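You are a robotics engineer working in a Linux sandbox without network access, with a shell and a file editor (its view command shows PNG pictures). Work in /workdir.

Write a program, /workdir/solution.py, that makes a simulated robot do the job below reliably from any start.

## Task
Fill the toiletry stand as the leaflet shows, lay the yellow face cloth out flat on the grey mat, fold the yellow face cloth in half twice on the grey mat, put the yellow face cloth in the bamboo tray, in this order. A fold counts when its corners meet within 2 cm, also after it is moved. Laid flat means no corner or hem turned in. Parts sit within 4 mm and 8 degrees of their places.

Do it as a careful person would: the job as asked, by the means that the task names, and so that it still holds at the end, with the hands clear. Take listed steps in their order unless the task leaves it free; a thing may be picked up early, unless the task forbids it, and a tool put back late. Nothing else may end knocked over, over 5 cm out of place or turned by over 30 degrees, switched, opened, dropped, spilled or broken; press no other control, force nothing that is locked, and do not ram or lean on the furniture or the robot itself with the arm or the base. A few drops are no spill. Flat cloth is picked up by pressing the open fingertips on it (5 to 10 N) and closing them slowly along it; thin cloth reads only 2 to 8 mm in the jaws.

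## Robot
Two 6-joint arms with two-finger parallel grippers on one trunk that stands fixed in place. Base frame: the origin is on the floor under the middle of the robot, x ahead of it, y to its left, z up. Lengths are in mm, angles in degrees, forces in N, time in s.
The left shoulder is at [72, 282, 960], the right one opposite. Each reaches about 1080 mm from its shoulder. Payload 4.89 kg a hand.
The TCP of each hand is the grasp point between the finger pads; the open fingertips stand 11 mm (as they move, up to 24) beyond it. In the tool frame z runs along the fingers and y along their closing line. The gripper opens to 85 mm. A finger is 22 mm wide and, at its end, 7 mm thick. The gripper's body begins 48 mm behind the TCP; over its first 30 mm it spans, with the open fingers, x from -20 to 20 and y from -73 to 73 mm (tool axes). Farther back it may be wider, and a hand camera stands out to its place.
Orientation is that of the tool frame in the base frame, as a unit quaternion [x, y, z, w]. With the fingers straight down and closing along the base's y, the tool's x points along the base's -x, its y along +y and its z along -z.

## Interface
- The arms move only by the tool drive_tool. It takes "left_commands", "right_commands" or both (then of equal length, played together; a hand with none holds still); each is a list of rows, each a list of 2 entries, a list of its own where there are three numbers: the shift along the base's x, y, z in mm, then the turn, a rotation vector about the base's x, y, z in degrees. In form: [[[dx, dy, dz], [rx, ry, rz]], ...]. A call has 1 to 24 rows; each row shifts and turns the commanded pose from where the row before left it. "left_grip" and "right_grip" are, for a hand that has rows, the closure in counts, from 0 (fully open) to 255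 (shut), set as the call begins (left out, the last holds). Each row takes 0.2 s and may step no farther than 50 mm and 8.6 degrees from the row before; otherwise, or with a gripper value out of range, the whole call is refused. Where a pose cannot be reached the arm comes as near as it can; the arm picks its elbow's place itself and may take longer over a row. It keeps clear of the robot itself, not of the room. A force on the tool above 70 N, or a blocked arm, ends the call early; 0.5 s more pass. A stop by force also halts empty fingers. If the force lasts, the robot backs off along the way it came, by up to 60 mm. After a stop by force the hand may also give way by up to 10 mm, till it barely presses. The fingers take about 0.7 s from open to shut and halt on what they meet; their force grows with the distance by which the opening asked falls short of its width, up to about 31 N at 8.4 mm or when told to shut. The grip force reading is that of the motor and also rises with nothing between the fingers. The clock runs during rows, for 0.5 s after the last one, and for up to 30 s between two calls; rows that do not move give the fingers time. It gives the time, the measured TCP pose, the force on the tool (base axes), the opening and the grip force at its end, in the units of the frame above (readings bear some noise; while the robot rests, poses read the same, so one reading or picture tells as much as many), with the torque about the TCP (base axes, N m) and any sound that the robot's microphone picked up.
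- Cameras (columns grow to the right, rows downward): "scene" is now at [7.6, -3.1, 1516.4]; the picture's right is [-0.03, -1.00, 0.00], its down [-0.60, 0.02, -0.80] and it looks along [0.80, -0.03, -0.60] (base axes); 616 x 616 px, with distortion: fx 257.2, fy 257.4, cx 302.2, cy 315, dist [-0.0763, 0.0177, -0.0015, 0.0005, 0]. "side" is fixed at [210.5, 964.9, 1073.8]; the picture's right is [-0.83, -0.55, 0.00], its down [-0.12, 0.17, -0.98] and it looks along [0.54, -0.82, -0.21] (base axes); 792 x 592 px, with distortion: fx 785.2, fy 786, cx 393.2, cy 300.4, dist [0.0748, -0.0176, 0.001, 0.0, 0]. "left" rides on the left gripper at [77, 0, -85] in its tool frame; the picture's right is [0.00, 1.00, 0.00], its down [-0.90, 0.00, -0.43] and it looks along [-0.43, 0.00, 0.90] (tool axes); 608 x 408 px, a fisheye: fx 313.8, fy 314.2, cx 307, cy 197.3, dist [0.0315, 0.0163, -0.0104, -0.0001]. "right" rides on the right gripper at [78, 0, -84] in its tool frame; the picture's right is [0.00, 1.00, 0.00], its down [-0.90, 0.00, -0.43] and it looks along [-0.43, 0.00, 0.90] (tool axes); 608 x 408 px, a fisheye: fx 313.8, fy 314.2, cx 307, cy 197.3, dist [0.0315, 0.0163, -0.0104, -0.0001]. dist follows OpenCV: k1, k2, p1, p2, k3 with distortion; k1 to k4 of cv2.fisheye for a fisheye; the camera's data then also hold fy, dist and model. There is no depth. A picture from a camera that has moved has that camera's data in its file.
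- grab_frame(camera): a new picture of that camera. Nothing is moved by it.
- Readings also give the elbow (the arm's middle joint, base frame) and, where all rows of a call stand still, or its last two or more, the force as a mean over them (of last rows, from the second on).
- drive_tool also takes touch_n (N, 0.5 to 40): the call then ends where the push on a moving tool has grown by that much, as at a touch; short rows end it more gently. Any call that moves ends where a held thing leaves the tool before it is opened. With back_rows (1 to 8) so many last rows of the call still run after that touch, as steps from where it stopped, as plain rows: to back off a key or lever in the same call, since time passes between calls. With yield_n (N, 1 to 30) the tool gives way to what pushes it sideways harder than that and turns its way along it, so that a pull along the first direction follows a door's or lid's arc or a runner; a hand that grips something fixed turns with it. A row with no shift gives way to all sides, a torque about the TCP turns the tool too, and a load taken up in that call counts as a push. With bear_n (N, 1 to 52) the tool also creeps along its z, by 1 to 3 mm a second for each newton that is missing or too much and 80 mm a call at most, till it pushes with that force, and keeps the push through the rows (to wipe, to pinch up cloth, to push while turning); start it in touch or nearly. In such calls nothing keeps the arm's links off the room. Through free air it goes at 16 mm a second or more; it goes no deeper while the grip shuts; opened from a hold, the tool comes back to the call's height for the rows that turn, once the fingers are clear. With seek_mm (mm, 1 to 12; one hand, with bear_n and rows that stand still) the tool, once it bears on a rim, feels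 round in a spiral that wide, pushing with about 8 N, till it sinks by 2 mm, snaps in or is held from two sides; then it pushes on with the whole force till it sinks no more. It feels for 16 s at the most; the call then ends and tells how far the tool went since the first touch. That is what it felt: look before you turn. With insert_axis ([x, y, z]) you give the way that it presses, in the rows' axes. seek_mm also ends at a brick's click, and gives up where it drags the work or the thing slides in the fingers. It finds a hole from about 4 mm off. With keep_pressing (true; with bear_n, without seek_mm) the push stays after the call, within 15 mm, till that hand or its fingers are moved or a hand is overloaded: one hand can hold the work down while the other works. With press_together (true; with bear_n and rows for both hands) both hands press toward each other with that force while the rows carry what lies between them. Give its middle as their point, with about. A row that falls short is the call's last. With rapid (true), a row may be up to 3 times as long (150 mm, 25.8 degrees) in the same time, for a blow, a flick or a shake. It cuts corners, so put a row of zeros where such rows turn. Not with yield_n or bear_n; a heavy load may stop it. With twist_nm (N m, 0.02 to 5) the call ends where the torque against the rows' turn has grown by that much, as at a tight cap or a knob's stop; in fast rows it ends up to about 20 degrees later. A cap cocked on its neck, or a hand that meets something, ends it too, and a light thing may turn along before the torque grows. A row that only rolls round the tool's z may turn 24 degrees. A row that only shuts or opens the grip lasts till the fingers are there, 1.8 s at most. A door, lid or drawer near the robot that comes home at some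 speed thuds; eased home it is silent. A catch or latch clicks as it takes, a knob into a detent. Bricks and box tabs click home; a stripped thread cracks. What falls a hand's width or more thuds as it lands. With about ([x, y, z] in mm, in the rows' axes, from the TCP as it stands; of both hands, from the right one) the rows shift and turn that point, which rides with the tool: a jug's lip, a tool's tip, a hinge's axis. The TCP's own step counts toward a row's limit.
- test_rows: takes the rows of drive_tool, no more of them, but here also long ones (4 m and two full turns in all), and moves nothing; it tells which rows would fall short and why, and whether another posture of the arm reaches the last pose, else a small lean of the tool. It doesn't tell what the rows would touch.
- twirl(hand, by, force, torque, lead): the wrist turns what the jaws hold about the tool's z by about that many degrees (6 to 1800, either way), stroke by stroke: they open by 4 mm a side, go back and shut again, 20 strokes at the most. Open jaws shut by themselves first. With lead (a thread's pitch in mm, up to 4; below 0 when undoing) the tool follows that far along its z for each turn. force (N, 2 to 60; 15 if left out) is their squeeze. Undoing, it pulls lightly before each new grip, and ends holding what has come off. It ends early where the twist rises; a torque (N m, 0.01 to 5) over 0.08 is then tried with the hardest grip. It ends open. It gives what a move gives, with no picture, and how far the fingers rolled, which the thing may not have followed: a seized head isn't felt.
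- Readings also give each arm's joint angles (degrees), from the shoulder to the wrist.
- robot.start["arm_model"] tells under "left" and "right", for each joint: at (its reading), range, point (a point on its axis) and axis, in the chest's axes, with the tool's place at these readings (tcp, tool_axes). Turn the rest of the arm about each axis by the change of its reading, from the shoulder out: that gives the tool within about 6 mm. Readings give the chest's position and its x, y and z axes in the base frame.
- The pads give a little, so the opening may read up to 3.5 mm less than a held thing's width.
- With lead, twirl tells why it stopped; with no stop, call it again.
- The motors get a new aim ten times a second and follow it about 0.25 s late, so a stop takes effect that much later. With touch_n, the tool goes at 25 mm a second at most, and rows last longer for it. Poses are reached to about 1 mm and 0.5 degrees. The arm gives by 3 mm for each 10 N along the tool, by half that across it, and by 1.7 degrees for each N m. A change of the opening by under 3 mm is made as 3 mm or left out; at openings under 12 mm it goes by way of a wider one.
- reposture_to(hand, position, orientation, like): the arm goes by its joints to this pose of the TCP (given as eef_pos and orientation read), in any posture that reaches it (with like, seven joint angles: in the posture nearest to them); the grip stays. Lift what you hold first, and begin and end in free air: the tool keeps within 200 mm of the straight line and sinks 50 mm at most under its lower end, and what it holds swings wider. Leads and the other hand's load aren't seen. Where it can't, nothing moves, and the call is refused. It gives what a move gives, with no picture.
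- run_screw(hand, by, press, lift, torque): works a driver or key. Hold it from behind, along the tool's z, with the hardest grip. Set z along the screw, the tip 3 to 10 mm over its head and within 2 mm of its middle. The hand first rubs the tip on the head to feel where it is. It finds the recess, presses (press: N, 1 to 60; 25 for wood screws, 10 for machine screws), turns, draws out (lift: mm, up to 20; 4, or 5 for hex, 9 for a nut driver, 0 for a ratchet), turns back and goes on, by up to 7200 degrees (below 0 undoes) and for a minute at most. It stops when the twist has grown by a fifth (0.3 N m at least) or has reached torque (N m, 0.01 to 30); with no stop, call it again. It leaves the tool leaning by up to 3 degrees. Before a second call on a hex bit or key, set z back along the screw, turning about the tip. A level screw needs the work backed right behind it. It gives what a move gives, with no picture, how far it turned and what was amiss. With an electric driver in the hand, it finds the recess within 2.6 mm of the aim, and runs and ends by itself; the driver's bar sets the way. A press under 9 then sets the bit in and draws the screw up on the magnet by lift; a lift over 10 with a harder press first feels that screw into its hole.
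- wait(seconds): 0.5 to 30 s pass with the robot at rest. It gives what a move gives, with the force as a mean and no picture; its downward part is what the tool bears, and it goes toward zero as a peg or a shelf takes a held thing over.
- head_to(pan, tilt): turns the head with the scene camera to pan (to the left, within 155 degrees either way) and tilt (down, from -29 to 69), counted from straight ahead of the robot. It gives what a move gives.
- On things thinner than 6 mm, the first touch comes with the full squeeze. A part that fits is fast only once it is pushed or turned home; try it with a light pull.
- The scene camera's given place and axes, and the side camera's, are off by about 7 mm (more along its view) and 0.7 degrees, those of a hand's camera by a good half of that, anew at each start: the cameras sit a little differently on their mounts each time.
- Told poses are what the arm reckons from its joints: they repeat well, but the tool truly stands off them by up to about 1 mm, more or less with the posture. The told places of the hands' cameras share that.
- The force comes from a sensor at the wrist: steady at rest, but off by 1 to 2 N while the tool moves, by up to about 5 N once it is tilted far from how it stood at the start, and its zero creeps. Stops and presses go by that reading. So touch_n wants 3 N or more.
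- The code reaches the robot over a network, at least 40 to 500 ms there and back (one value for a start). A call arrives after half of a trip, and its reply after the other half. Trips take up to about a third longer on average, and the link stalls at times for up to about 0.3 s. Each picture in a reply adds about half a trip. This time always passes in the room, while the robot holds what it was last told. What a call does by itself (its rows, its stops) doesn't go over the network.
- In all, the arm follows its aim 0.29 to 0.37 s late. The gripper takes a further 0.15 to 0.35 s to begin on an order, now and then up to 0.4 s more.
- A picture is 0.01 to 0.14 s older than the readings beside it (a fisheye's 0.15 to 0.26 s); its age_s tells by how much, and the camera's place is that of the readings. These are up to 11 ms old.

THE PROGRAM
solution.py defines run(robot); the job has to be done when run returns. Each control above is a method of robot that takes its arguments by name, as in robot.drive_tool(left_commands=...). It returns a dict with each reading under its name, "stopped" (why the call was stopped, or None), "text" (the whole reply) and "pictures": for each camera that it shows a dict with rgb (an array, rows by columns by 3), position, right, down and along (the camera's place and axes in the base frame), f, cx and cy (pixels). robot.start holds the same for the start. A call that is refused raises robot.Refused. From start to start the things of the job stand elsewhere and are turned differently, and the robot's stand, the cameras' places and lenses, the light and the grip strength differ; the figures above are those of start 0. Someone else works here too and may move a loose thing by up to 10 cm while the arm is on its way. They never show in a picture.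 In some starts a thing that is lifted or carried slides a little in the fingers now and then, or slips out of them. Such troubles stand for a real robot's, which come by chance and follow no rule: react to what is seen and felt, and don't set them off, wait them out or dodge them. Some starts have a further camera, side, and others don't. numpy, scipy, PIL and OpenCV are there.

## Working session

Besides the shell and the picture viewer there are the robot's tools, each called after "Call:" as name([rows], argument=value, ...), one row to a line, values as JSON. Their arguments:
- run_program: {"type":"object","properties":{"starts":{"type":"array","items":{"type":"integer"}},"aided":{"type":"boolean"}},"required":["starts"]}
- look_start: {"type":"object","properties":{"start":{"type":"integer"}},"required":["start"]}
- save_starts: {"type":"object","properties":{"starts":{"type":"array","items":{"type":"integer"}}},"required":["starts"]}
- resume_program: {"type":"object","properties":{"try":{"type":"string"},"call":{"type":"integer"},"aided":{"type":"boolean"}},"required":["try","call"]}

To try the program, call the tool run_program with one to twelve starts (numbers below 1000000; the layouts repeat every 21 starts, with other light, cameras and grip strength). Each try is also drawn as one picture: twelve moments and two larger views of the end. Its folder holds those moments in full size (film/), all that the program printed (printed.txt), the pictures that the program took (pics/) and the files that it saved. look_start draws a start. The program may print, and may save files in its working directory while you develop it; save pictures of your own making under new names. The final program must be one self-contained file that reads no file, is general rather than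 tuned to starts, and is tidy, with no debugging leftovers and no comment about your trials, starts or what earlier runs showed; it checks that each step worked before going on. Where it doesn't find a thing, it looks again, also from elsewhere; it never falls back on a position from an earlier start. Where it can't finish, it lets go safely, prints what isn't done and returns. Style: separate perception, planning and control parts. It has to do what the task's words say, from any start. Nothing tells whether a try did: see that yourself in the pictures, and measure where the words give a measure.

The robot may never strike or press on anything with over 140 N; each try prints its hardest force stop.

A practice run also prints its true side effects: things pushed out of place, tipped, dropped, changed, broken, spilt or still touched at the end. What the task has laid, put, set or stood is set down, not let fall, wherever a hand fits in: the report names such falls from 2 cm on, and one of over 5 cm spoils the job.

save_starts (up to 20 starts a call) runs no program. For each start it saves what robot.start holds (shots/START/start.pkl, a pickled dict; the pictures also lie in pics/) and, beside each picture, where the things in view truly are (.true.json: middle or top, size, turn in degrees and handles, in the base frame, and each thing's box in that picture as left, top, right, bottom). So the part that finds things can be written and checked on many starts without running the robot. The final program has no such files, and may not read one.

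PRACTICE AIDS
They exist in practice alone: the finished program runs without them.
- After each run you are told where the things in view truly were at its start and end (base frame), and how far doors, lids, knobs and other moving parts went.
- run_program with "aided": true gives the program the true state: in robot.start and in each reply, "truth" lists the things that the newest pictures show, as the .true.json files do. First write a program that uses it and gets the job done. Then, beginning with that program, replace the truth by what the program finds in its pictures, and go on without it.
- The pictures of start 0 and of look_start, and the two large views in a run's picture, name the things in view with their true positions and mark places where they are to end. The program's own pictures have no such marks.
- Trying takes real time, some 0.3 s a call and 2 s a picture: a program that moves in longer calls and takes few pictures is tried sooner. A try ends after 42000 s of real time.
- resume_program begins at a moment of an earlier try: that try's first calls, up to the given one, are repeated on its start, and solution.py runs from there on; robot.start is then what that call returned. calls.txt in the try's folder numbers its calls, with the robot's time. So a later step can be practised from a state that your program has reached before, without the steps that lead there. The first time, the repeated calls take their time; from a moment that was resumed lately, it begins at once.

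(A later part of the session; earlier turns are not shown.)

```bash
cd /workdir/dev; ls; ls src; wc -l src/*; diff -r src src_bak10 | head -400
```

```text
__pycache__
bench.py
build.py
carry.py
cl.py
cl0.py
cmpc.py
corr.py
corr2.py
corr3.py
corr4.py
crop.py
cs.py
cs2.py
cs3.py
curl.py
cv.py
draw.py
e079.txt
e080.txt
e090.txt
e098.txt
e110.txt
ed.py
edl.py
ends.py
ex.py
extra.py
extra_g.py
f1.py
f1d.py
f2.py
final_080.py
final_090.py
final_098.py
final_110.py
fo.py
fo2.py
fo3.py
fo4.py
folds.pkl
gaps.py
gl.py
gl2.py
hist.py
last.sh
lg.sh
lib0.py
mc.py
mont.py
names.py
pj.py
pn.py
pu.py
pv.py
queue.txt
res.py
rr.sh
seq.py
sl.py
sm.py
sol.py
sol_old.py
sp.py
spy.py
src
src_bak1
src_bak10
src_bak11
src_bak2
src_bak3
src_bak4
src_bak5
src_bak6
src_bak7
src_bak8
src_bak9
stages.py
story.py
sv.py
t1.py
t2.py
t3.py
t4.py
t5.py
t6.py
t7.py
t8.py
t9.py
t_cal.py
t_cal2.py
t_cal3.py
t_cloth0.py
t_col.py
t_edge.py
t_parts.py
t_tray.py
t_tray2.py
tail_cloth.py
tail_data.py
tail_drop.py
tail_f.py
tail_g.py
tail_h.py
tail_i.py
tail_j.py
tail_loop.py
tail_r.py
tail_s.py
tail_stand.py
tail_x.py
tail_y.py
tail_z.py
tops.py
tr.py
tv.py
var.py
yl.py
ym.py
10_base.py
15_things.py
20_view.py
22_parts.py
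24_cloth.py
26_judge.py
30_plan_parts.py
32_plan_cloth.py
40_control.py
50_job.py
52_stand.py
54_cloth.py
60_run.py
   213 src/10_base.py
   105 src/15_things.py
   294 src/20_view.py
   235 src/22_parts.py
   128 src/24_cloth.py
    54 src/26_judge.py
   156 src/30_plan_parts.py
   266 src/32_plan_cloth.py
    94 src/40_control.py
    55 src/50_job.py
   200 src/52_stand.py
   317 src/54_cloth.py
    29 src/60_run.py
  2146 total
diff -r src/32_plan_cloth.py src_bak10/32_plan_cloth.py
157,161c157,159
< def plan_stretching(poses, mat, by_corners):
<     """The ways of both hands, as far apart as they are, to let the cloth hang and to lay it on the mat toward the
<     robot: flat if they hold it by its corners, else loosely. The pinched corners so come to curl upward, which is
<     into the folds. A station gives the place on the mat, the height, the share of the turn that squares the hem,
<     and how far the fingers point away from the robot."""
---
> def plan_stretching(poses, mat, away):
>     """The ways of both hands, as far apart as they are, to let the cloth hang and to lay it on the mat:
>     away from the robot, or toward it."""
165,171c163,170
<     def station(hand, x, y, height, share=1.0, lean=0.0):
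<         return tips_at(hand, mat.to_base([x, y]) + SIDE[hand] * span / 2 * heading(90 - turn * (1 - share)),
<                        mat.z + height, np.clip(poses[hand].yaw + share * turn, -135, 135), (lean, 0))
< 
<     if by_corners:
<         hanging = [(*start, 90, 0), (*(start + [20, 0]) / 2, 220, 0.5), (60, 0, 310), (160, 0, 294)]
<         laying = [(160, 0, 244), (112, 0, 224, 1, 10), (-48, 0, 74, 1, 30), (-93, 0, 30, 1, 30), (-108, 0, 13, 1, 30)]
---
>     def way(stations):
>         return {hand: [tips_at(hand, mat.to_base([x, y]) + SIDE[hand] * span / 2 * heading(90 - turn * (1 - share)),
>                                mat.z + height, np.clip(poses[hand].yaw + share * turn, -135, 135))
>                        for x, y, height, share in stations] for hand in HANDS}
> 
>     if away:
>         hanging = [(*start, 90, 0), (*(start + [-120, 0]) / 2, 220, 0.5), (-150, 0, 310, 1), (-202, 0, 294, 1)]
>         laying = [(-202, 0, 244, 1), (-132, 0, 224, 1), (48, 0, 64, 1), (98, 0, 21, 1), (113, 0, 16, 1)]
173,175c172,174
<         hanging = [(*start, 94, 0), (*(start + [-60, 0]) / 2, 214, 0.5), (-80, -30, 344), (105, -45, 344)]
<         laying = [(95, -45, 294), (5, -40, 204), (-100, -15, 74), (-130, 0, 28)]
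<     return [{hand: [station(hand, *place) for place in way] for hand in HANDS} for way in (hanging, laying)]
---
>         hanging = [(*start, 94, 0), (*(start + [-60, 0]) / 2, 214, 0.5), (-80, -30, 344, 1), (105, -45, 344, 1)]
>         laying = [(95, -45, 294, 1), (5, -40, 204, 1), (-100, -15, 74, 1), (-130, 0, 28, 1)]
>     return way(hanging), way(laying)
186c185
< def plan_first_fold(cloth, around, deeper=5):
---
> def plan_first_fold(cloth, around):
188,189c187
<     The outer fingers come down on the hem, to keep it from curling up along them. The corners go a little to the
<     right, since the second fold takes the inner layer farther than the outer one."""
---
>     They go a little to the right, since the second fold takes the inner layer farther than the outer one."""
191,192c189,190
<     inward, leftward = unit(near_left + near_right - far_left - far_right), unit(near_left - near_right)
<     pinch = plan_hem_pinch(far_left + deeper * inward, far_right + deeper * inward, inward, around)
---
>     inward = unit(near_left + near_right - far_left - far_right)
>     pinch = plan_hem_pinch(far_left, far_right, inward, around)
195,199c193,197
<     goals = {"left": near_left - (46.5 + deeper) * inward - (FROM_SIDE + 4.5) * leftward,
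<              "right": near_right - (40.5 + deeper) * inward + (FROM_SIDE - 10.5) * leftward}
<     arc = ((0.11, 29, 0), (0.25, 69, 0), (0.53, 99, 10), (0.81, 76, 25), (0.95, 44, 30), (1, 26, 30))
<     return (Pinch(pinch.poses, 42, (29, 16), at_height(6.5 * inward, 0)),
<             {hand: fold_way(hand, pinch.poses[hand], goals[hand], around.mat.z, arc) for hand in HANDS})
---
>     leftward = unit(near_left - near_right)
>     goals = {"left": near_left - 57.5 * inward - (FROM_SIDE + 4.5) * leftward,
>              "right": near_right - 53.5 * inward + (FROM_SIDE - 10.5) * leftward}
>     arc = ((0.05, 29, 0), (0.2, 69, 0), (0.5, 99, 10), (0.8, 76, 25), (0.95, 44, 30), (1, 26, 30))
>     return pinch, {hand: fold_way(hand, pinch.poses[hand], goals[hand], around.mat.z, arc) for hand in HANDS}
204,209c202,206
<     All is measured from the lower layer's corner, which shows at the left, since the upper layer may overshoot."""
<     _, near_left, near_right, _ = cloth.corners
<     leftward = bearing(near_left - near_right)
<     corner = cloth.outline[np.argmax(cloth.outline @ heading(leftward + 22))] + 4.5 * heading(leftward + 50)
<     way = unit(near_right - corner)
<     pose = tips_at("left", corner + 20.5 * way + 49 * left_of(way), around.mat.z + 11, yaws_closing_along(way, 0)[0], 9 * way)
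---
>     The hand advances as it closes, so that the inner finger stays put and does not drag the upper layer."""
>     far_left, near_left, near_right, far_right = cloth.corners
>     start, end = 0.65 * near_left + 0.35 * far_left, 0.65 * near_right + 0.35 * far_right
>     way = unit(end - start)
>     pose = tips_at("left", start + 19 * way, around.mat.z + 11, yaws_closing_along(way, 0)[0], 9 * way)
212d208
<     goal = corner + (CLOTH_SIDE - 25.5) * way + 51 * left_of(way)
215,222c211
<             {"left": fold_way("left", pose, goal, around.mat.z, arc)})
< 
< 
< def plan_uncurling(quarter, top_corner, mat):
<     """The right hand's gather of the uppermost layer alone, across its loose corner. The corners begin with that one."""
<     inward = unit(quarter[2] - quarter[0])
<     pose = tips_at("right", top_corner + 31.5 * inward, mat.z + 17, yaws_closing_along(inward, -20)[0])
<     return Pinch({"right": pose}, 40, (30, 20, 10), at_height(5 * inward, 0))
---
>             {"left": fold_way("left", pose, end - 36 * way + left_of(way), around.mat.z, arc)})
diff -r src/54_cloth.py src_bak10/54_cloth.py
10c10
<     PRESS, LIGHT_PRESS = 7.0, 3.0
---
>     PRESS = 7.0
40c40
<                 folds = 1 + self.fold(cloth, plan_second_fold(cloth, self.around))
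---
>                 folds = 1 + self.fold(cloth, plan_second_fold(cloth, self.around), 30)
43c43
<                 folds = int(self.fold(cloth, plan_first_fold(cloth, self.around)))
---
>                 folds = int(self.fold(cloth, plan_first_fold(cloth, self.around), 25))
107c107
<         return judge_folded(cloth, 2, 1) and cloth.sides[1] < CLOTH_SIDE + 18 and all(map(meets, HANDS))
---
>         return judge_folded(cloth, 2, 1) and cloth.sides[1] < CLOTH_SIDE + 14 and all(map(meets, HANDS))
125,126c125,126
<     def press(self, pinch, cloth, force):
<         """Press the open fingertips on the cloth. Says whether it was still there and they got to it."""
---
>     def pinch(self, pinch, cloth):
>         """Press the open fingertips on the cloth and close them along it. Says whether all hold cloth."""
133c133
<         if self.arms.move(down, step=5, touch_n=force) == "fell short":
---
>         if self.arms.move(down, step=5, touch_n=self.PRESS) == "fell short":
136,137c136,137
<             self.arms.bear(hands, force)
<             if all(self.arms.force(hand)[2] > 0.6 * force for hand in hands):
---
>             self.arms.bear(hands, self.PRESS)
>             if all(self.arms.force(hand)[2] > 0.6 * self.PRESS for hand in hands):
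139,152c139,141
<         return True
< 
<     def rub(self, hands, openings, advance, force):
<         """Slide the pressing fingertips through a row of openings, while the hands advance with each."""
<         for opening in openings:
<             self.arms.move({hand: [self.arms.pose(hand).moved(advance)] for hand in hands},
<                            dict.fromkeys(hands, opening), settle=1, bear_n=force)
< 
<     def pinch(self, pinch, cloth):
<         """Press the open fingertips on the cloth and close them along it. Says whether all hold cloth."""
<         hands = list(pinch.poses)
<         if not self.press(pinch, cloth, self.PRESS):
<             return False
<         self.rub(hands, pinch.gathering, pinch.advance, self.PRESS)
---
>         for opening in pinch.gathering:
>             self.arms.move({hand: [self.arms.pose(hand).moved(pinch.advance)] for hand in hands},
>                            dict.fromkeys(hands, opening), settle=1, bear_n=self.PRESS)
161c150
<     def release(self, hands):
---
>     def release(self, hands, opening=40):
163c152
<         self.arms.set_opening(hands, max(map(self.arms.opening, self.holding(hands)), default=20) + 20)
---
>         self.arms.set_opening(hands, opening)
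195c184
<             done = self.pinch(pinch, cloth) and self.stretch(by_corners=True)
---
>             done = self.pinch(pinch, cloth) and self.stretch(away=True)
210c199
<     def stretch(self, by_corners):
---
>     def stretch(self, away):
215c204
<         if not self.lead(plan_stretching(poses(), self.mat, by_corners)[0], 30):
---
>         if not self.lead(plan_stretching(poses(), self.mat, away)[0], 30):
221c210
<         return self.lead(plan_stretching(poses(), self.mat, by_corners)[1], 25)
---
>         return self.lead(plan_stretching(poses(), self.mat, away)[1], 25)
231c220
<         return pinch is None or self.pinch(pinch, cloth) and self.stretch(by_corners=False)
---
>         return pinch is None or self.pinch(pinch, cloth) and self.stretch(away=False)
233,234c222,223
<     def fold(self, cloth, plan):
<         """Carry a fold out. Says whether the hands took the cloth all the way."""
---
>     def fold(self, cloth, plan, opening):
>         """Carry a fold out and open the fingers so far. Says whether they took the cloth all the way."""
242c231
<         self.release(list(ways))
---
>         self.release(list(ways), opening)
244,255d232
< 
<     def uncurl(self, cloth):
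<         """The second fold's pinch leaves the uppermost hem bent upward: bend it the other way and lay it back."""
<         toward_loose_corner = -self.mat.axes.sum(0)
<         ends = self.ends_at("right", cloth, toward_loose_corner)
<         if not judge_meeting(ends, self.WIDEST_GAP):
<             return
<         pinch = plan_uncurling(cloth.corners_from(toward_loose_corner), ends[0], self.mat)
<         if self.press(pinch, cloth, self.LIGHT_PRESS):
<             self.rub(["right"], pinch.gathering, pinch.advance, self.LIGHT_PRESS)
<             self.rub(["right"], [*pinch.gathering[-2::-1], pinch.opening], -1.3 * pinch.advance, self.LIGHT_PRESS)
<         self.arms.go("right", self.arms.pose("right").up(50), step=10)
```

```bash
cd /workdir/dev; cat tail_j.py; cat edl.py; cat build.py; cat gaps.py
```

```text
import os
START=int(os.getcwd().split('start')[1]); ORDER=None
def truth(): return np.array(spy.CUR.truth['yellow face cloth']['own_corners'])
def report(tag,yaw=0):
    c=truth()[ORDER]; d=c-c[0]; d[:,:2]=d[:,:2]@heading(yaw+np.array([0,90])).T; D=c[:,None]-c[None]
    print('R %-7s xy %2.0f 3d %2.0f'%(tag,norm(D[...,:2],axis=2).max(),norm(D,axis=2).max()),d[1:].round().astype(int).tolist(),'z0',int(c[0,2]),'top',int(spy.CUR.truth['yellow face cloth']['top_z']))
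_pf=plan_first_fold
def plan_first_fold(c,a): return _pf(c,a,(4,8)[START%2])
def run(robot):
    global ORDER
    place = Workplace(Arms(robot)); K=spy.CUR.truth
    t=K['toiletry stand']; st=Rect(np.array(t['centre'][:2]),t['yaw']+90,STAND_SIZE,762.)
    self = ClothJob(place, [], st); self.locate_tray(); folds=0; m=self.mat; n=START
    while self.arms.state['t']<420:
        cloth = self.locate_cloth(layers=2 ** folds)
        if folds == 2 and judge_folded(cloth, 2, 2):
            report('fold2'); self.uncurl(cloth); cloth=self.locate_cloth(4)
            report(' g %d'%(self.is_folded_twice(cloth,-m.axes.sum(0))))
            ok=self.take_to_tray(cloth); report('tray%d'%ok,self.tray.yaw)
            break
        elif folds and judge_folded(cloth, 2, 1):
            c=truth()[ORDER]
            print('R half',int(cloth.sides[1]),(c[1]-c[0]).astype(int).tolist(),(c[2]-c[3]).astype(int).tolist(),(c[:,2]-746).astype(int).tolist())
            folds = 1 + self.fold(cloth, plan_second_fold(cloth, self.around))
        elif judge_flat(cloth, self.mat):
            c=truth(); f=c[:,:2]-c[:,:2].mean(0); ORDER=[int(np.argmax(f@s)) for s in ((-1,-1),(1,-1),(1,1),(-1,1))]
            print('R flat',ORDER,(c[ORDER,2]-746).astype(int).tolist(),spy.CUR.truth['yellow face cloth']['lies_open'],'t',int(self.arms.state['t']),'at',m.to_local(cloth.centre).round(),'top',int(spy.CUR.truth['yellow face cloth']['top_z']))
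            self.shunned, self.stretchings = [], 0
            folds = int(self.fold(cloth, plan_first_fold(cloth, self.around)))
        elif self.arms.state['t']>290: break
        else:
            folds = 0
            self.spread(cloth)
    print('Done')
def sub(f,a,b):
    s=open(f).read(); assert s.count(a)==1,(f,a,s.count(a)); open(f,'w').write(s.replace(a,b))
def between(f,a,b,new):
    s=open(f).read(); i=s.index(a); j=s.index(b,i); open(f,'w').write(s[:i]+new+s[j:])
P='src/32_plan_cloth.py'; C='src/54_cloth.py'; V='src/24_cloth.py'; J='src/26_judge.py'
"""build.py [final | tail.py] : concatenate the sources into solution.py"""
import sys,glob
src=''.join(open(f).read() for f in sorted(glob.glob('/workdir/dev/src/*.py')))
open('/workdir/dev/sol.py','w').write(src)
arg=sys.argv[1] if len(sys.argv)>1 else None
if arg=='lib': sys.exit()
if arg!='final':
    if arg: src+='\n\n'+open(arg).read()
    src+="\n\nimport sys; sys.path.insert(0, '/workdir/dev')\nimport spy\nrun = spy.wrap(run, globals())\n"
open('/workdir/solution.py','w').write(src)
"""gaps.py run.. : the sequence of judgements, with seen / true gaps"""
import sys,glob,re,ast,numpy as np
for r in sys.argv[1:]:
  for d in sorted(glob.glob('/workdir/runs/%03d_*'%int(r))):
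    out=[]; c=None; pos=None; hand=None
    for l in open(d+'/log.txt'):
        if l.startswith('      C'): c=np.array(ast.literal_eval(l[8:l.rindex(']')+1]))
        m=re.search(r'look (\w+) gap_at',l)
        if m: hand=m[1]
        if '> find_corner_gap' in l:
            s=float(l.split()[2]); t='?'
            if c is not None:
                q=c[:,:2]
                if np.ptp(q,axis=0).max()>150: q=q[np.argsort(q[:,1])][2:] if hand=='left' else q[np.argsort(q[:,1])][:2]
                t='%.0f'%np.linalg.norm(q[:,None]-q,axis=2).max()
            out.append(f'{s:.0f}/{t}')
        for k,v in (('plan_unfurling','u'),('plan_corner_pair Pinch','p'),('plan_first_fold','F1'),('plan_second_fold','F2'),('look right pick_folded','push'),('plan_carry','CARRY'),('judge_folded False','x'),('judge_unmoved False','MOVED'),('plan_middle','m')):
            if k in l: out.append(v)
    print(d[18:],' '.join(out))
```

```bash
cd /workdir/dev; cat src/32_plan_cloth.py src/26_judge.py
```

```text
# ------------------------------------------------------------------------------------------------------
# Spreading, folding and carrying the cloth
# ------------------------------------------------------------------------------------------------------

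SHUT_TIPS = 23.0
FROM_SIDE, FROM_HEM = 16.0, 20.0    # where a corner is pinched
OVERHANG = 36.0                     # how far the folded cloth's corner is pushed over the table's edge


@dataclass(frozen=True)
class Pinch:
    """Poses just over the cloth for one hand or both and how wide the fingers begin; then the openings by
    which they gather the cloth, and how the hands advance with each of these."""
    poses: dict
    opening: float = 42.0
    gathering: tuple = (16.0,)
    advance: tuple = (0.0, 0.0, 0.0)


@dataclass(frozen=True)
class Surroundings:
    """The mat, the table's edge, and what the hands have to keep clear of."""
    mat: Rect
    edge: Edge
    bodies: list
    boxes: list

    def allows(self, hand, pose, opening):
        fingertips = pose.to_base([[0, side * opening / 2, SHUT_TIPS] for side in (1, -1)])
        return (self.edge.overhang(fingertips).max() < -10 and yaw_is_possible(hand, pose.pos, pose.yaw)
                and wrist_span(hand, pose) <= LONGEST_SPAN + 1
                and all(clearance(pose, share * opening, self.bodies, self.boxes) > 0 for share in (1, 0.5, 0)))


def tips_of(pose):
    return pose.to_base([0, 0, SHUT_TIPS])


def tips_at(hand, xy, z, yaw, lean=(0.0, 0.0)):
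    """A pose within reach that has the shut fingertips at a point."""
    tips = at_height(xy, z)
    pose = Pose(tips, yaw, lean)
    pose = within_reach(hand, pose.moved(tips - tips_of(pose)))
    return pose.moved(tips - tips_of(pose))


def level_pinch(hand, xy, z, yaw):
    """Like tips_at, but it leans sideways first to gain reach, which leaves both fingertips at one height."""
    sideways = heading(yaw) * np.sign(heading(yaw) @ outward_from(hand, xy))
    poses = [tips_at(hand, xy, z, yaw, lean * sideways) for lean in range(0, 19, 2)]
    return min(poses, key=lambda pose: slant_of(pose) + norm(pose.lean) / 10)


def slant_of(pose):
    """By how many degrees the closing line is off the level."""
    return float(np.degrees(np.arcsin(abs(pose.axes[2, 1]))))


def plan_tip_pinch(hand, tip, around, liked_yaw):
    """A pinch at a tip: across one of its hems if it looks like a true corner, else along its middle; or None."""
    grips = [(tip.pos + FROM_HEM * tip.inward, tip.inward)]
    if tip.flaw < 1.1:
        grips = [(tip.apex + FROM_SIDE * along + FROM_HEM * across, across)
                 for along, across in (tip.edges, tip.edges[::-1])]
    poses = [level_pinch(hand, place, around.mat.z + 11, yaw)
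             for place, across in grips for yaw in yaws_closing_along(across, liked_yaw)]
    poses = [pose for pose in poses if around.allows(hand, pose, Pinch.opening)]
    if not poses:
        return None
    return Pinch({hand: min(poses, key=lambda pose: abs(pose.yaw - liked_yaw) + 15 * slant_of(pose))})


def plan_first_tip(cloth, around, shunned):
    """The tip by which the right hand is to lift the cloth, and its pinch; or None."""
    def cost(tip):
        return tip.flaw + norm(tip.pos - around.mat.centre) / 150 + 2 * sum(norm(tip.pos - at) < 55 for at in shunned)

    for tip in sorted(cloth.tips, key=cost):
        pinch = plan_tip_pinch("right", tip, around, 0)
        if pinch:
            return tip, pinch
    return None


def plan_middle_pinch(cloth, around):
    """A pinch of either hand well inside the cloth, to fetch it from where its tips cannot be had; or None."""
    places = sorted((cloth.centre + cloth.outline[::40]) / 2, key=lambda place: norm(place - around.mat.centre))
    for place, yaw in product([cloth.centre] + places, (0, 45, -45, 90)):
        hand = "left" if place[1] > 0 else "right"
        pose = level_pinch(hand, place, around.mat.z + 11, yaw)
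        if cloth.depth_at(place) > Pinch.opening / 2 and around.allows(hand, pose, Pinch.opening):
            return Pinch({hand: pose})
    return None


def plan_unfurling(pose, tip, mat, tray):
    """The right hand's way to let the cloth hang from one tip, and its way to lay it across the mat,
    which ends short of the tray."""
    start, way, top = tips_of(pose)[:2], heading(-105), mat.centre + [-10, 120]
    yaw = pose.yaw + wrap(bearing(way) - bearing(-tip.inward))
    if not yaw_is_possible("right", top, yaw):
        yaw = wrap(yaw, 180)
    hanging = [tips_at("right", start + share * (top - start), mat.z + height, pose.yaw + share * (yaw - pose.yaw))
               for share, height in ((0.05, 240), (0.3, 400), (1, 384))]
    end = 350 - np.clip(20 - tray.outside_by(top + 350 * way), 0, 60)
    laying = [tips_at("right", top + run * way, mat.z + height, yaw) for run, height in ((90, 254), (230, 114), (end, 54))]
    return hanging, laying


def plan_second_tip(cloth, held, around):
    """A pinch of the left hand at the side of a cloth that the right hand holds at one end, or None."""
    if not cloth.tips:
        return None
    tail = max(cloth.tips, key=lambda tip: norm(tip.pos - held))
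    sides = [tip for tip in cloth.tips if tip is not tail and 0.7 < norm(tip.pos - held) / CLOTH_SIDE < 1.23]
    for tip in sorted(sides, key=lambda tip: 15 * tip.flaw - abs(cross(unit(tail.pos - held), tip.pos - held))):
        pinch = plan_tip_pinch("left", tip, around, 150 if tip.pos[0] > around.mat.centre[0] else 0)
        if pinch:
            return pinch
    return None


def plan_hem_pinch(left, right, inward, around):
    """A pinch across a hem by both hands, at the corners that end it; or None."""
    along, poses = unit(left - right), {}
    for hand, corner in (("left", left), ("right", right)):
        place = corner - SIDE[hand] * FROM_SIDE * along + FROM_HEM * inward
        options = [level_pinch(hand, place, around.mat.z + 9, yaw) for yaw in yaws_closing_along(inward, 90)]
        poses[hand] = next((pose for pose in options if around.allows(hand, pose, Pinch.opening)), None)
    return Pinch(poses) if all(poses.values()) else None


def plan_corner_pair(cloth, around, shunned):
    """A pinch at the two tips that most likely are neighbouring corners, or None."""
    options = []
    for pair in combinations(cloth.tips, 2):
        left, right = sorted(pair, key=lambda tip: -tip.pos[1])
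        span, skew = norm(left.apex - right.apex), abs(bearing(left.apex - right.apex) - 90)
        inward = left_of(unit(left.apex - right.apex))
        inward *= np.sign(inward @ (left.inward + right.inward))
        cost = (left.flaw + right.flaw + abs(span - CLOTH_SIDE) / 25 + cloth.bow(left, right) / 15 + 0.5 * inward[0]
                + 1.2 * sum(norm(tip.pos - at) < 55 for tip in pair for at in shunned))
        pinch = cost < 6 and skew < 55 and plan_hem_pinch(left.apex, right.apex, inward, around)
        if pinch:
            options.append((cost + skew / 60 + sum(map(slant_of, pinch.poses.values())) / 15, pinch))
    return min(options, key=lambda option: option[0])[1] if options else None


def plan_close_look(corner, inward, z):
    """A hand's pose that has its camera straight over a corner of the cloth."""
    pose = Pose(at_height(corner, z + 155), bearing(inward), -10 * inward)
    return pose.moved(pose.pos - pose.to_base(CAMERA_PLACE))


def plan_stretching(poses, mat, by_corners):
    """The ways of both hands, as far apart as they are, to let the cloth hang and to lay it on the mat toward the
    robot: flat if they hold it by its corners, else loosely. The pinched corners so come to curl upward, which is
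    into the folds. A station gives the place on the mat, the height, the share of the turn that squares the hem,
    and how far the fingers point away from the robot."""
    left, right = (tips_of(poses[hand])[:2] for hand in HANDS)
    span, turn, start = norm(left - right), wrap(90 - bearing(left - right)), mat.to_local((left + right) / 2)

    def station(hand, x, y, height, share=1.0, lean=0.0):
        return tips_at(hand, mat.to_base([x, y]) + SIDE[hand] * span / 2 * heading(90 - turn * (1 - share)),
                       mat.z + height, np.clip(poses[hand].yaw + share * turn, -135, 135), (lean, 0))

    if by_corners:
        hanging = [(*start, 90, 0), (*(start + [20, 0]) / 2, 220, 0.5), (60, 0, 310), (160, 0, 294)]
        laying = [(160, 0, 244), (112, 0, 224, 1, 10), (-48, 0, 74, 1, 30), (-93, 0, 30, 1, 30), (-108, 0, 13, 1, 30)]
    else:
        hanging = [(*start, 94, 0), (*(start + [-60, 0]) / 2, 214, 0.5), (-80, -30, 344), (105, -45, 344)]
        laying = [(95, -45, 294), (5, -40, 204), (-100, -15, 74), (-130, 0, 28)]
    return [{hand: [station(hand, *place) for place in way] for hand in HANDS} for way in (hanging, laying)]


def fold_way(hand, pose, goal, z, arc):
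    """A hand's way from where it pinched to a goal. The arc gives the share of the way, the fingertips' height
    over z and how far the fingers point back toward the crease."""
    start = tips_of(pose)[:2]
    return [tips_at(hand, start + share * (goal - start), z + height, pose.yaw, lean * unit(start - goal))
            for share, height, lean in arc]


def plan_first_fold(cloth, around, deeper=5):
    """The pinch of the far corners, and both hands' ways that lay them on the near ones; or None.
    The outer fingers come down on the hem, to keep it from curling up along them. The corners go a little to the
    right, since the second fold takes the inner layer farther than the outer one."""
    far_left, near_left, near_right, far_right = cloth.corner_points
    inward, leftward = unit(near_left + near_right - far_left - far_right), unit(near_left - near_right)
    pinch = plan_hem_pinch(far_left + deeper * inward, far_right + deeper * inward, inward, around)
    if pinch is None:
        return None
    goals = {"left": near_left - (46.5 + deeper) * inward - (FROM_SIDE + 4.5) * leftward,
             "right": near_right - (40.5 + deeper) * inward + (FROM_SIDE - 10.5) * leftward}
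    arc = ((0.11, 29, 0), (0.25, 69, 0), (0.53, 99, 10), (0.81, 76, 25), (0.95, 44, 30), (1, 26, 30))
    return (Pinch(pinch.poses, 42, (29, 16), at_height(6.5 * inward, 0)),
            {hand: fold_way(hand, pinch.poses[hand], goals[hand], around.mat.z, arc) for hand in HANDS})


def plan_second_fold(cloth, around):
    """The left hand's pinch of both layers at the left end, and its way that lays it on the right end; or None.
    All is measured from the lower layer's corner, which shows at the left, since the upper layer may overshoot."""
    _, near_left, near_right, _ = cloth.corners
    leftward = bearing(near_left - near_right)
    corner = cloth.outline[np.argmax(cloth.outline @ heading(leftward + 22))] + 4.5 * heading(leftward + 50)
    way = unit(near_right - corner)
    pose = tips_at("left", corner + 20.5 * way + 49 * left_of(way), around.mat.z + 11, yaws_closing_along(way, 0)[0], 9 * way)
    if not around.allows("left", pose, 50):
        return None
    goal = corner + (CLOTH_SIDE - 25.5) * way + 51 * left_of(way)
    arc = ((0.16, 30, -6), (0.2, 70, 0), (0.5, 105, 10), (0.8, 80, 24), (0.95, 45, 30), (1, 21, 30))
    return (Pinch({"left": pose}, 50, (38.7, 27.3, 16), at_height(7.3 * way, 0)),
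            {"left": fold_way("left", pose, goal, around.mat.z, arc)})


def plan_uncurling(quarter, top_corner, mat):
    """The right hand's gather of the uppermost layer alone, across its loose corner. The corners begin with that one."""
    inward = unit(quarter[2] - quarter[0])
    pose = tips_at("right", top_corner + 31.5 * inward, mat.z + 17, yaws_closing_along(inward, -20)[0])
    return Pinch({"right": pose}, 40, (30, 20, 10), at_height(5 * inward, 0))


def plan_push(quarter, around):
    """The right hand's way, with the open fingertips behind the first crease, that pushes and turns the folded
    cloth till its loose corner points over the table's edge. The corners begin with that one.
    The fingers lean over the crease, so that it cannot roll up along them."""
    edge, mat, middle = around.edge, around.mat, quarter.mean(0)
    crease = (quarter[1] + quarter[2]) / 2
    turn = wrap(bearing(edge.inward) - bearing(middle - quarter[0]))
    ahead = bearing(-left_of(quarter[2] - quarter[1]))
    run = min(0.0, edge.overhang(middle) + norm(middle - quarter[0]) - OVERHANG)
    way = heading(np.clip(wrap(ahead + turn * 0.65 - bearing(edge.inward)), -50, 50) + bearing(edge.inward))
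    shift = run * way / (way @ edge.inward)
    poses = []
    for share, gap in ((0, 25), (0, 6), (0.25, 6), (0.5, 6), (0.75, 6), (1, 6)):
        yaw = ahead + share * turn
        pose = tips_at("right", middle + share * shift + (norm(crease - middle) + gap) * heading(yaw), mat.z + 7, yaw,
                       22 * heading(yaw))
        poses.append(pose.moved((SHUT_TIPS - tip_length(FULL_OPENING)) * pose.axes[:, 2]))
    return poses


def plan_edge_grip(quarter, around):
    """The right hand's pose with one finger under the loose corner and one over it; None unless it overhangs enough."""
    corner, inward = quarter[0], unit(quarter[2] - quarter[0])
    overhang = around.edge.overhang(corner)
    if overhang < OVERHANG - 5:
        return None
    place = corner + min(40, overhang + 2) * inward + 5 * left_of(inward)
    return tips_at("right", place, around.mat.z + 6, yaws_closing_along(inward, -90)[0], 60 * inward)


def plan_carry(grip, tray, mat):
    """The right hand's way to lift the folded cloth by a corner, and its way to lay it along the tray's diagonal."""
    start, inward, length = tips_of(grip)[:2], unit(grip.lean), 170.0
    lifting = [tips_at("right", start + run * inward, mat.z + height, grip.yaw, grip.lean)
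               for run, height in ((3, 39), (25, 90), (76, 158), (94, length + 55))]
    turn = wrap(tray.yaw + 25 - bearing(inward), 90) + 20
    inward, floor = heading(bearing(inward) + turn), tray.z - TRAY_HEIGHT + TRAY_FLOOR
    middle = tray.centre + 7 * left_of(inward)
    laying = [tips_at("right", middle + run * inward, floor + height, grip.yaw + turn, lean * inward)
              for run, height, lean in ((65, length + 55, 60), (65, 156, 60), (35, 128, 60), (-7, 82, 60),
                                        (-43, 41, 50), (-55, 24, 40))]
    return {"right": lifting}, {"right": laying}


def judge_flat(cloth, mat):
    """Whether the cloth lies on the mat with no corner or hem turned in."""
    return bool(cloth.is_whole and np.abs(cloth.sides - CLOTH_SIDE - 2).max() < 9 and cloth.bluntness < 9
                and cloth.waviness < 10 and mat.outside_by(cloth.corners).max() < 0)


def judge_folded(cloth, layers_deep, layers_wide):
    """Whether the outline is that of the cloth folded so often each way, with its corners together."""
    excess = cloth.size - CLOTH_SIDE / np.array([layers_deep, layers_wide])
    return bool(cloth.is_whole and -18 < excess.min() and excess.max() < 20 and cloth.bluntness < 22
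                and cloth.waviness < 18)


def find_top_edge(view, corner, along, inward, z):
    """The line on which the uppermost layer ends near a corner: the innermost straight step from shade to light."""
    depths, slopes, run = np.arange(-15, 40, 0.5), np.arange(-0.24, 0.25, 0.04), np.arange(15.0, 55.0)
    across = depths[:, None, None] + slopes[:, None] * (run - run.mean())
    probes = at_height(corner + across[..., None] * inward + run[:, None] * along, z)
    tone = np.log(view.sample(view.lightness, probes) + 6)
    steps = np.percentile(tone[3:] - tone[:-3], 30, axis=2)
    strongest = steps.max(1)
    peaks = np.flatnonzero((strongest > 0.03) & (strongest == maximum_filter1d(strongest, 7)))
    i = peaks[-1] if len(peaks) else strongest.argmax()
    return corner + depths[i:i + 4].mean() * inward + run.mean() * along, unit(along + slopes[steps[i].argmax()] * inward)


def find_layer_ends(view, corner, inward, z):
    """Where layers end at a corner of the folded cloth: first the uppermost layer's corner, then all those
    that stand out of the outline. None if the corner is not there."""
    cloth = find_cloth(view, z)
    if cloth is None or abs(cloth.depth_at(corner)) > 25:
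        return None
    sides = heading(bearing(inward) + np.array([-45, 45]))
    top = crossing(find_top_edge(view, corner, *sides, z), find_top_edge(view, corner, *sides[::-1], z))
    near = np.flatnonzero(norm(cloth.outline - corner, axis=1) < 50)
    outermost = near[(cloth.outline[near] @ inward).argmin()]
    return np.vstack([top, cloth.outline[outermost], cloth.outline[np.intersect1d(cloth.bends(5, 140), near)]])


def judge_meeting(ends, allowed_gap):
    """Whether the layers' ends at a corner all lie within a gap of each other."""
    return ends is not None and bool(norm(ends[:, None] - ends, axis=2).max() <= allowed_gap)


def judge_unmoved(view, cloth):
    """Whether the cloth under the hand still has its outline where it was."""
    outward = -left_of(unit(np.roll(cloth.outline, -8, 0) - np.roll(cloth.outline, 8, 0)))
    inside, outside = (at_height(cloth.outline + way * 12 * outward, cloth.z) for way in (-1, 1))
    near = norm(cloth.outline - view.hand_pose.pos[:2], axis=1) < 90
    visible = near & cloth.seen & (view.sample(view.clear, inside) > 0.9) & (view.sample(view.clear, outside) > 0.9)
    wrong = view.sample(view.unbleached, inside) < view.sample(view.unbleached, outside) + 0.15
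    return bool((wrong & visible).sum() < 20 + 0.5 * visible.sum())
```

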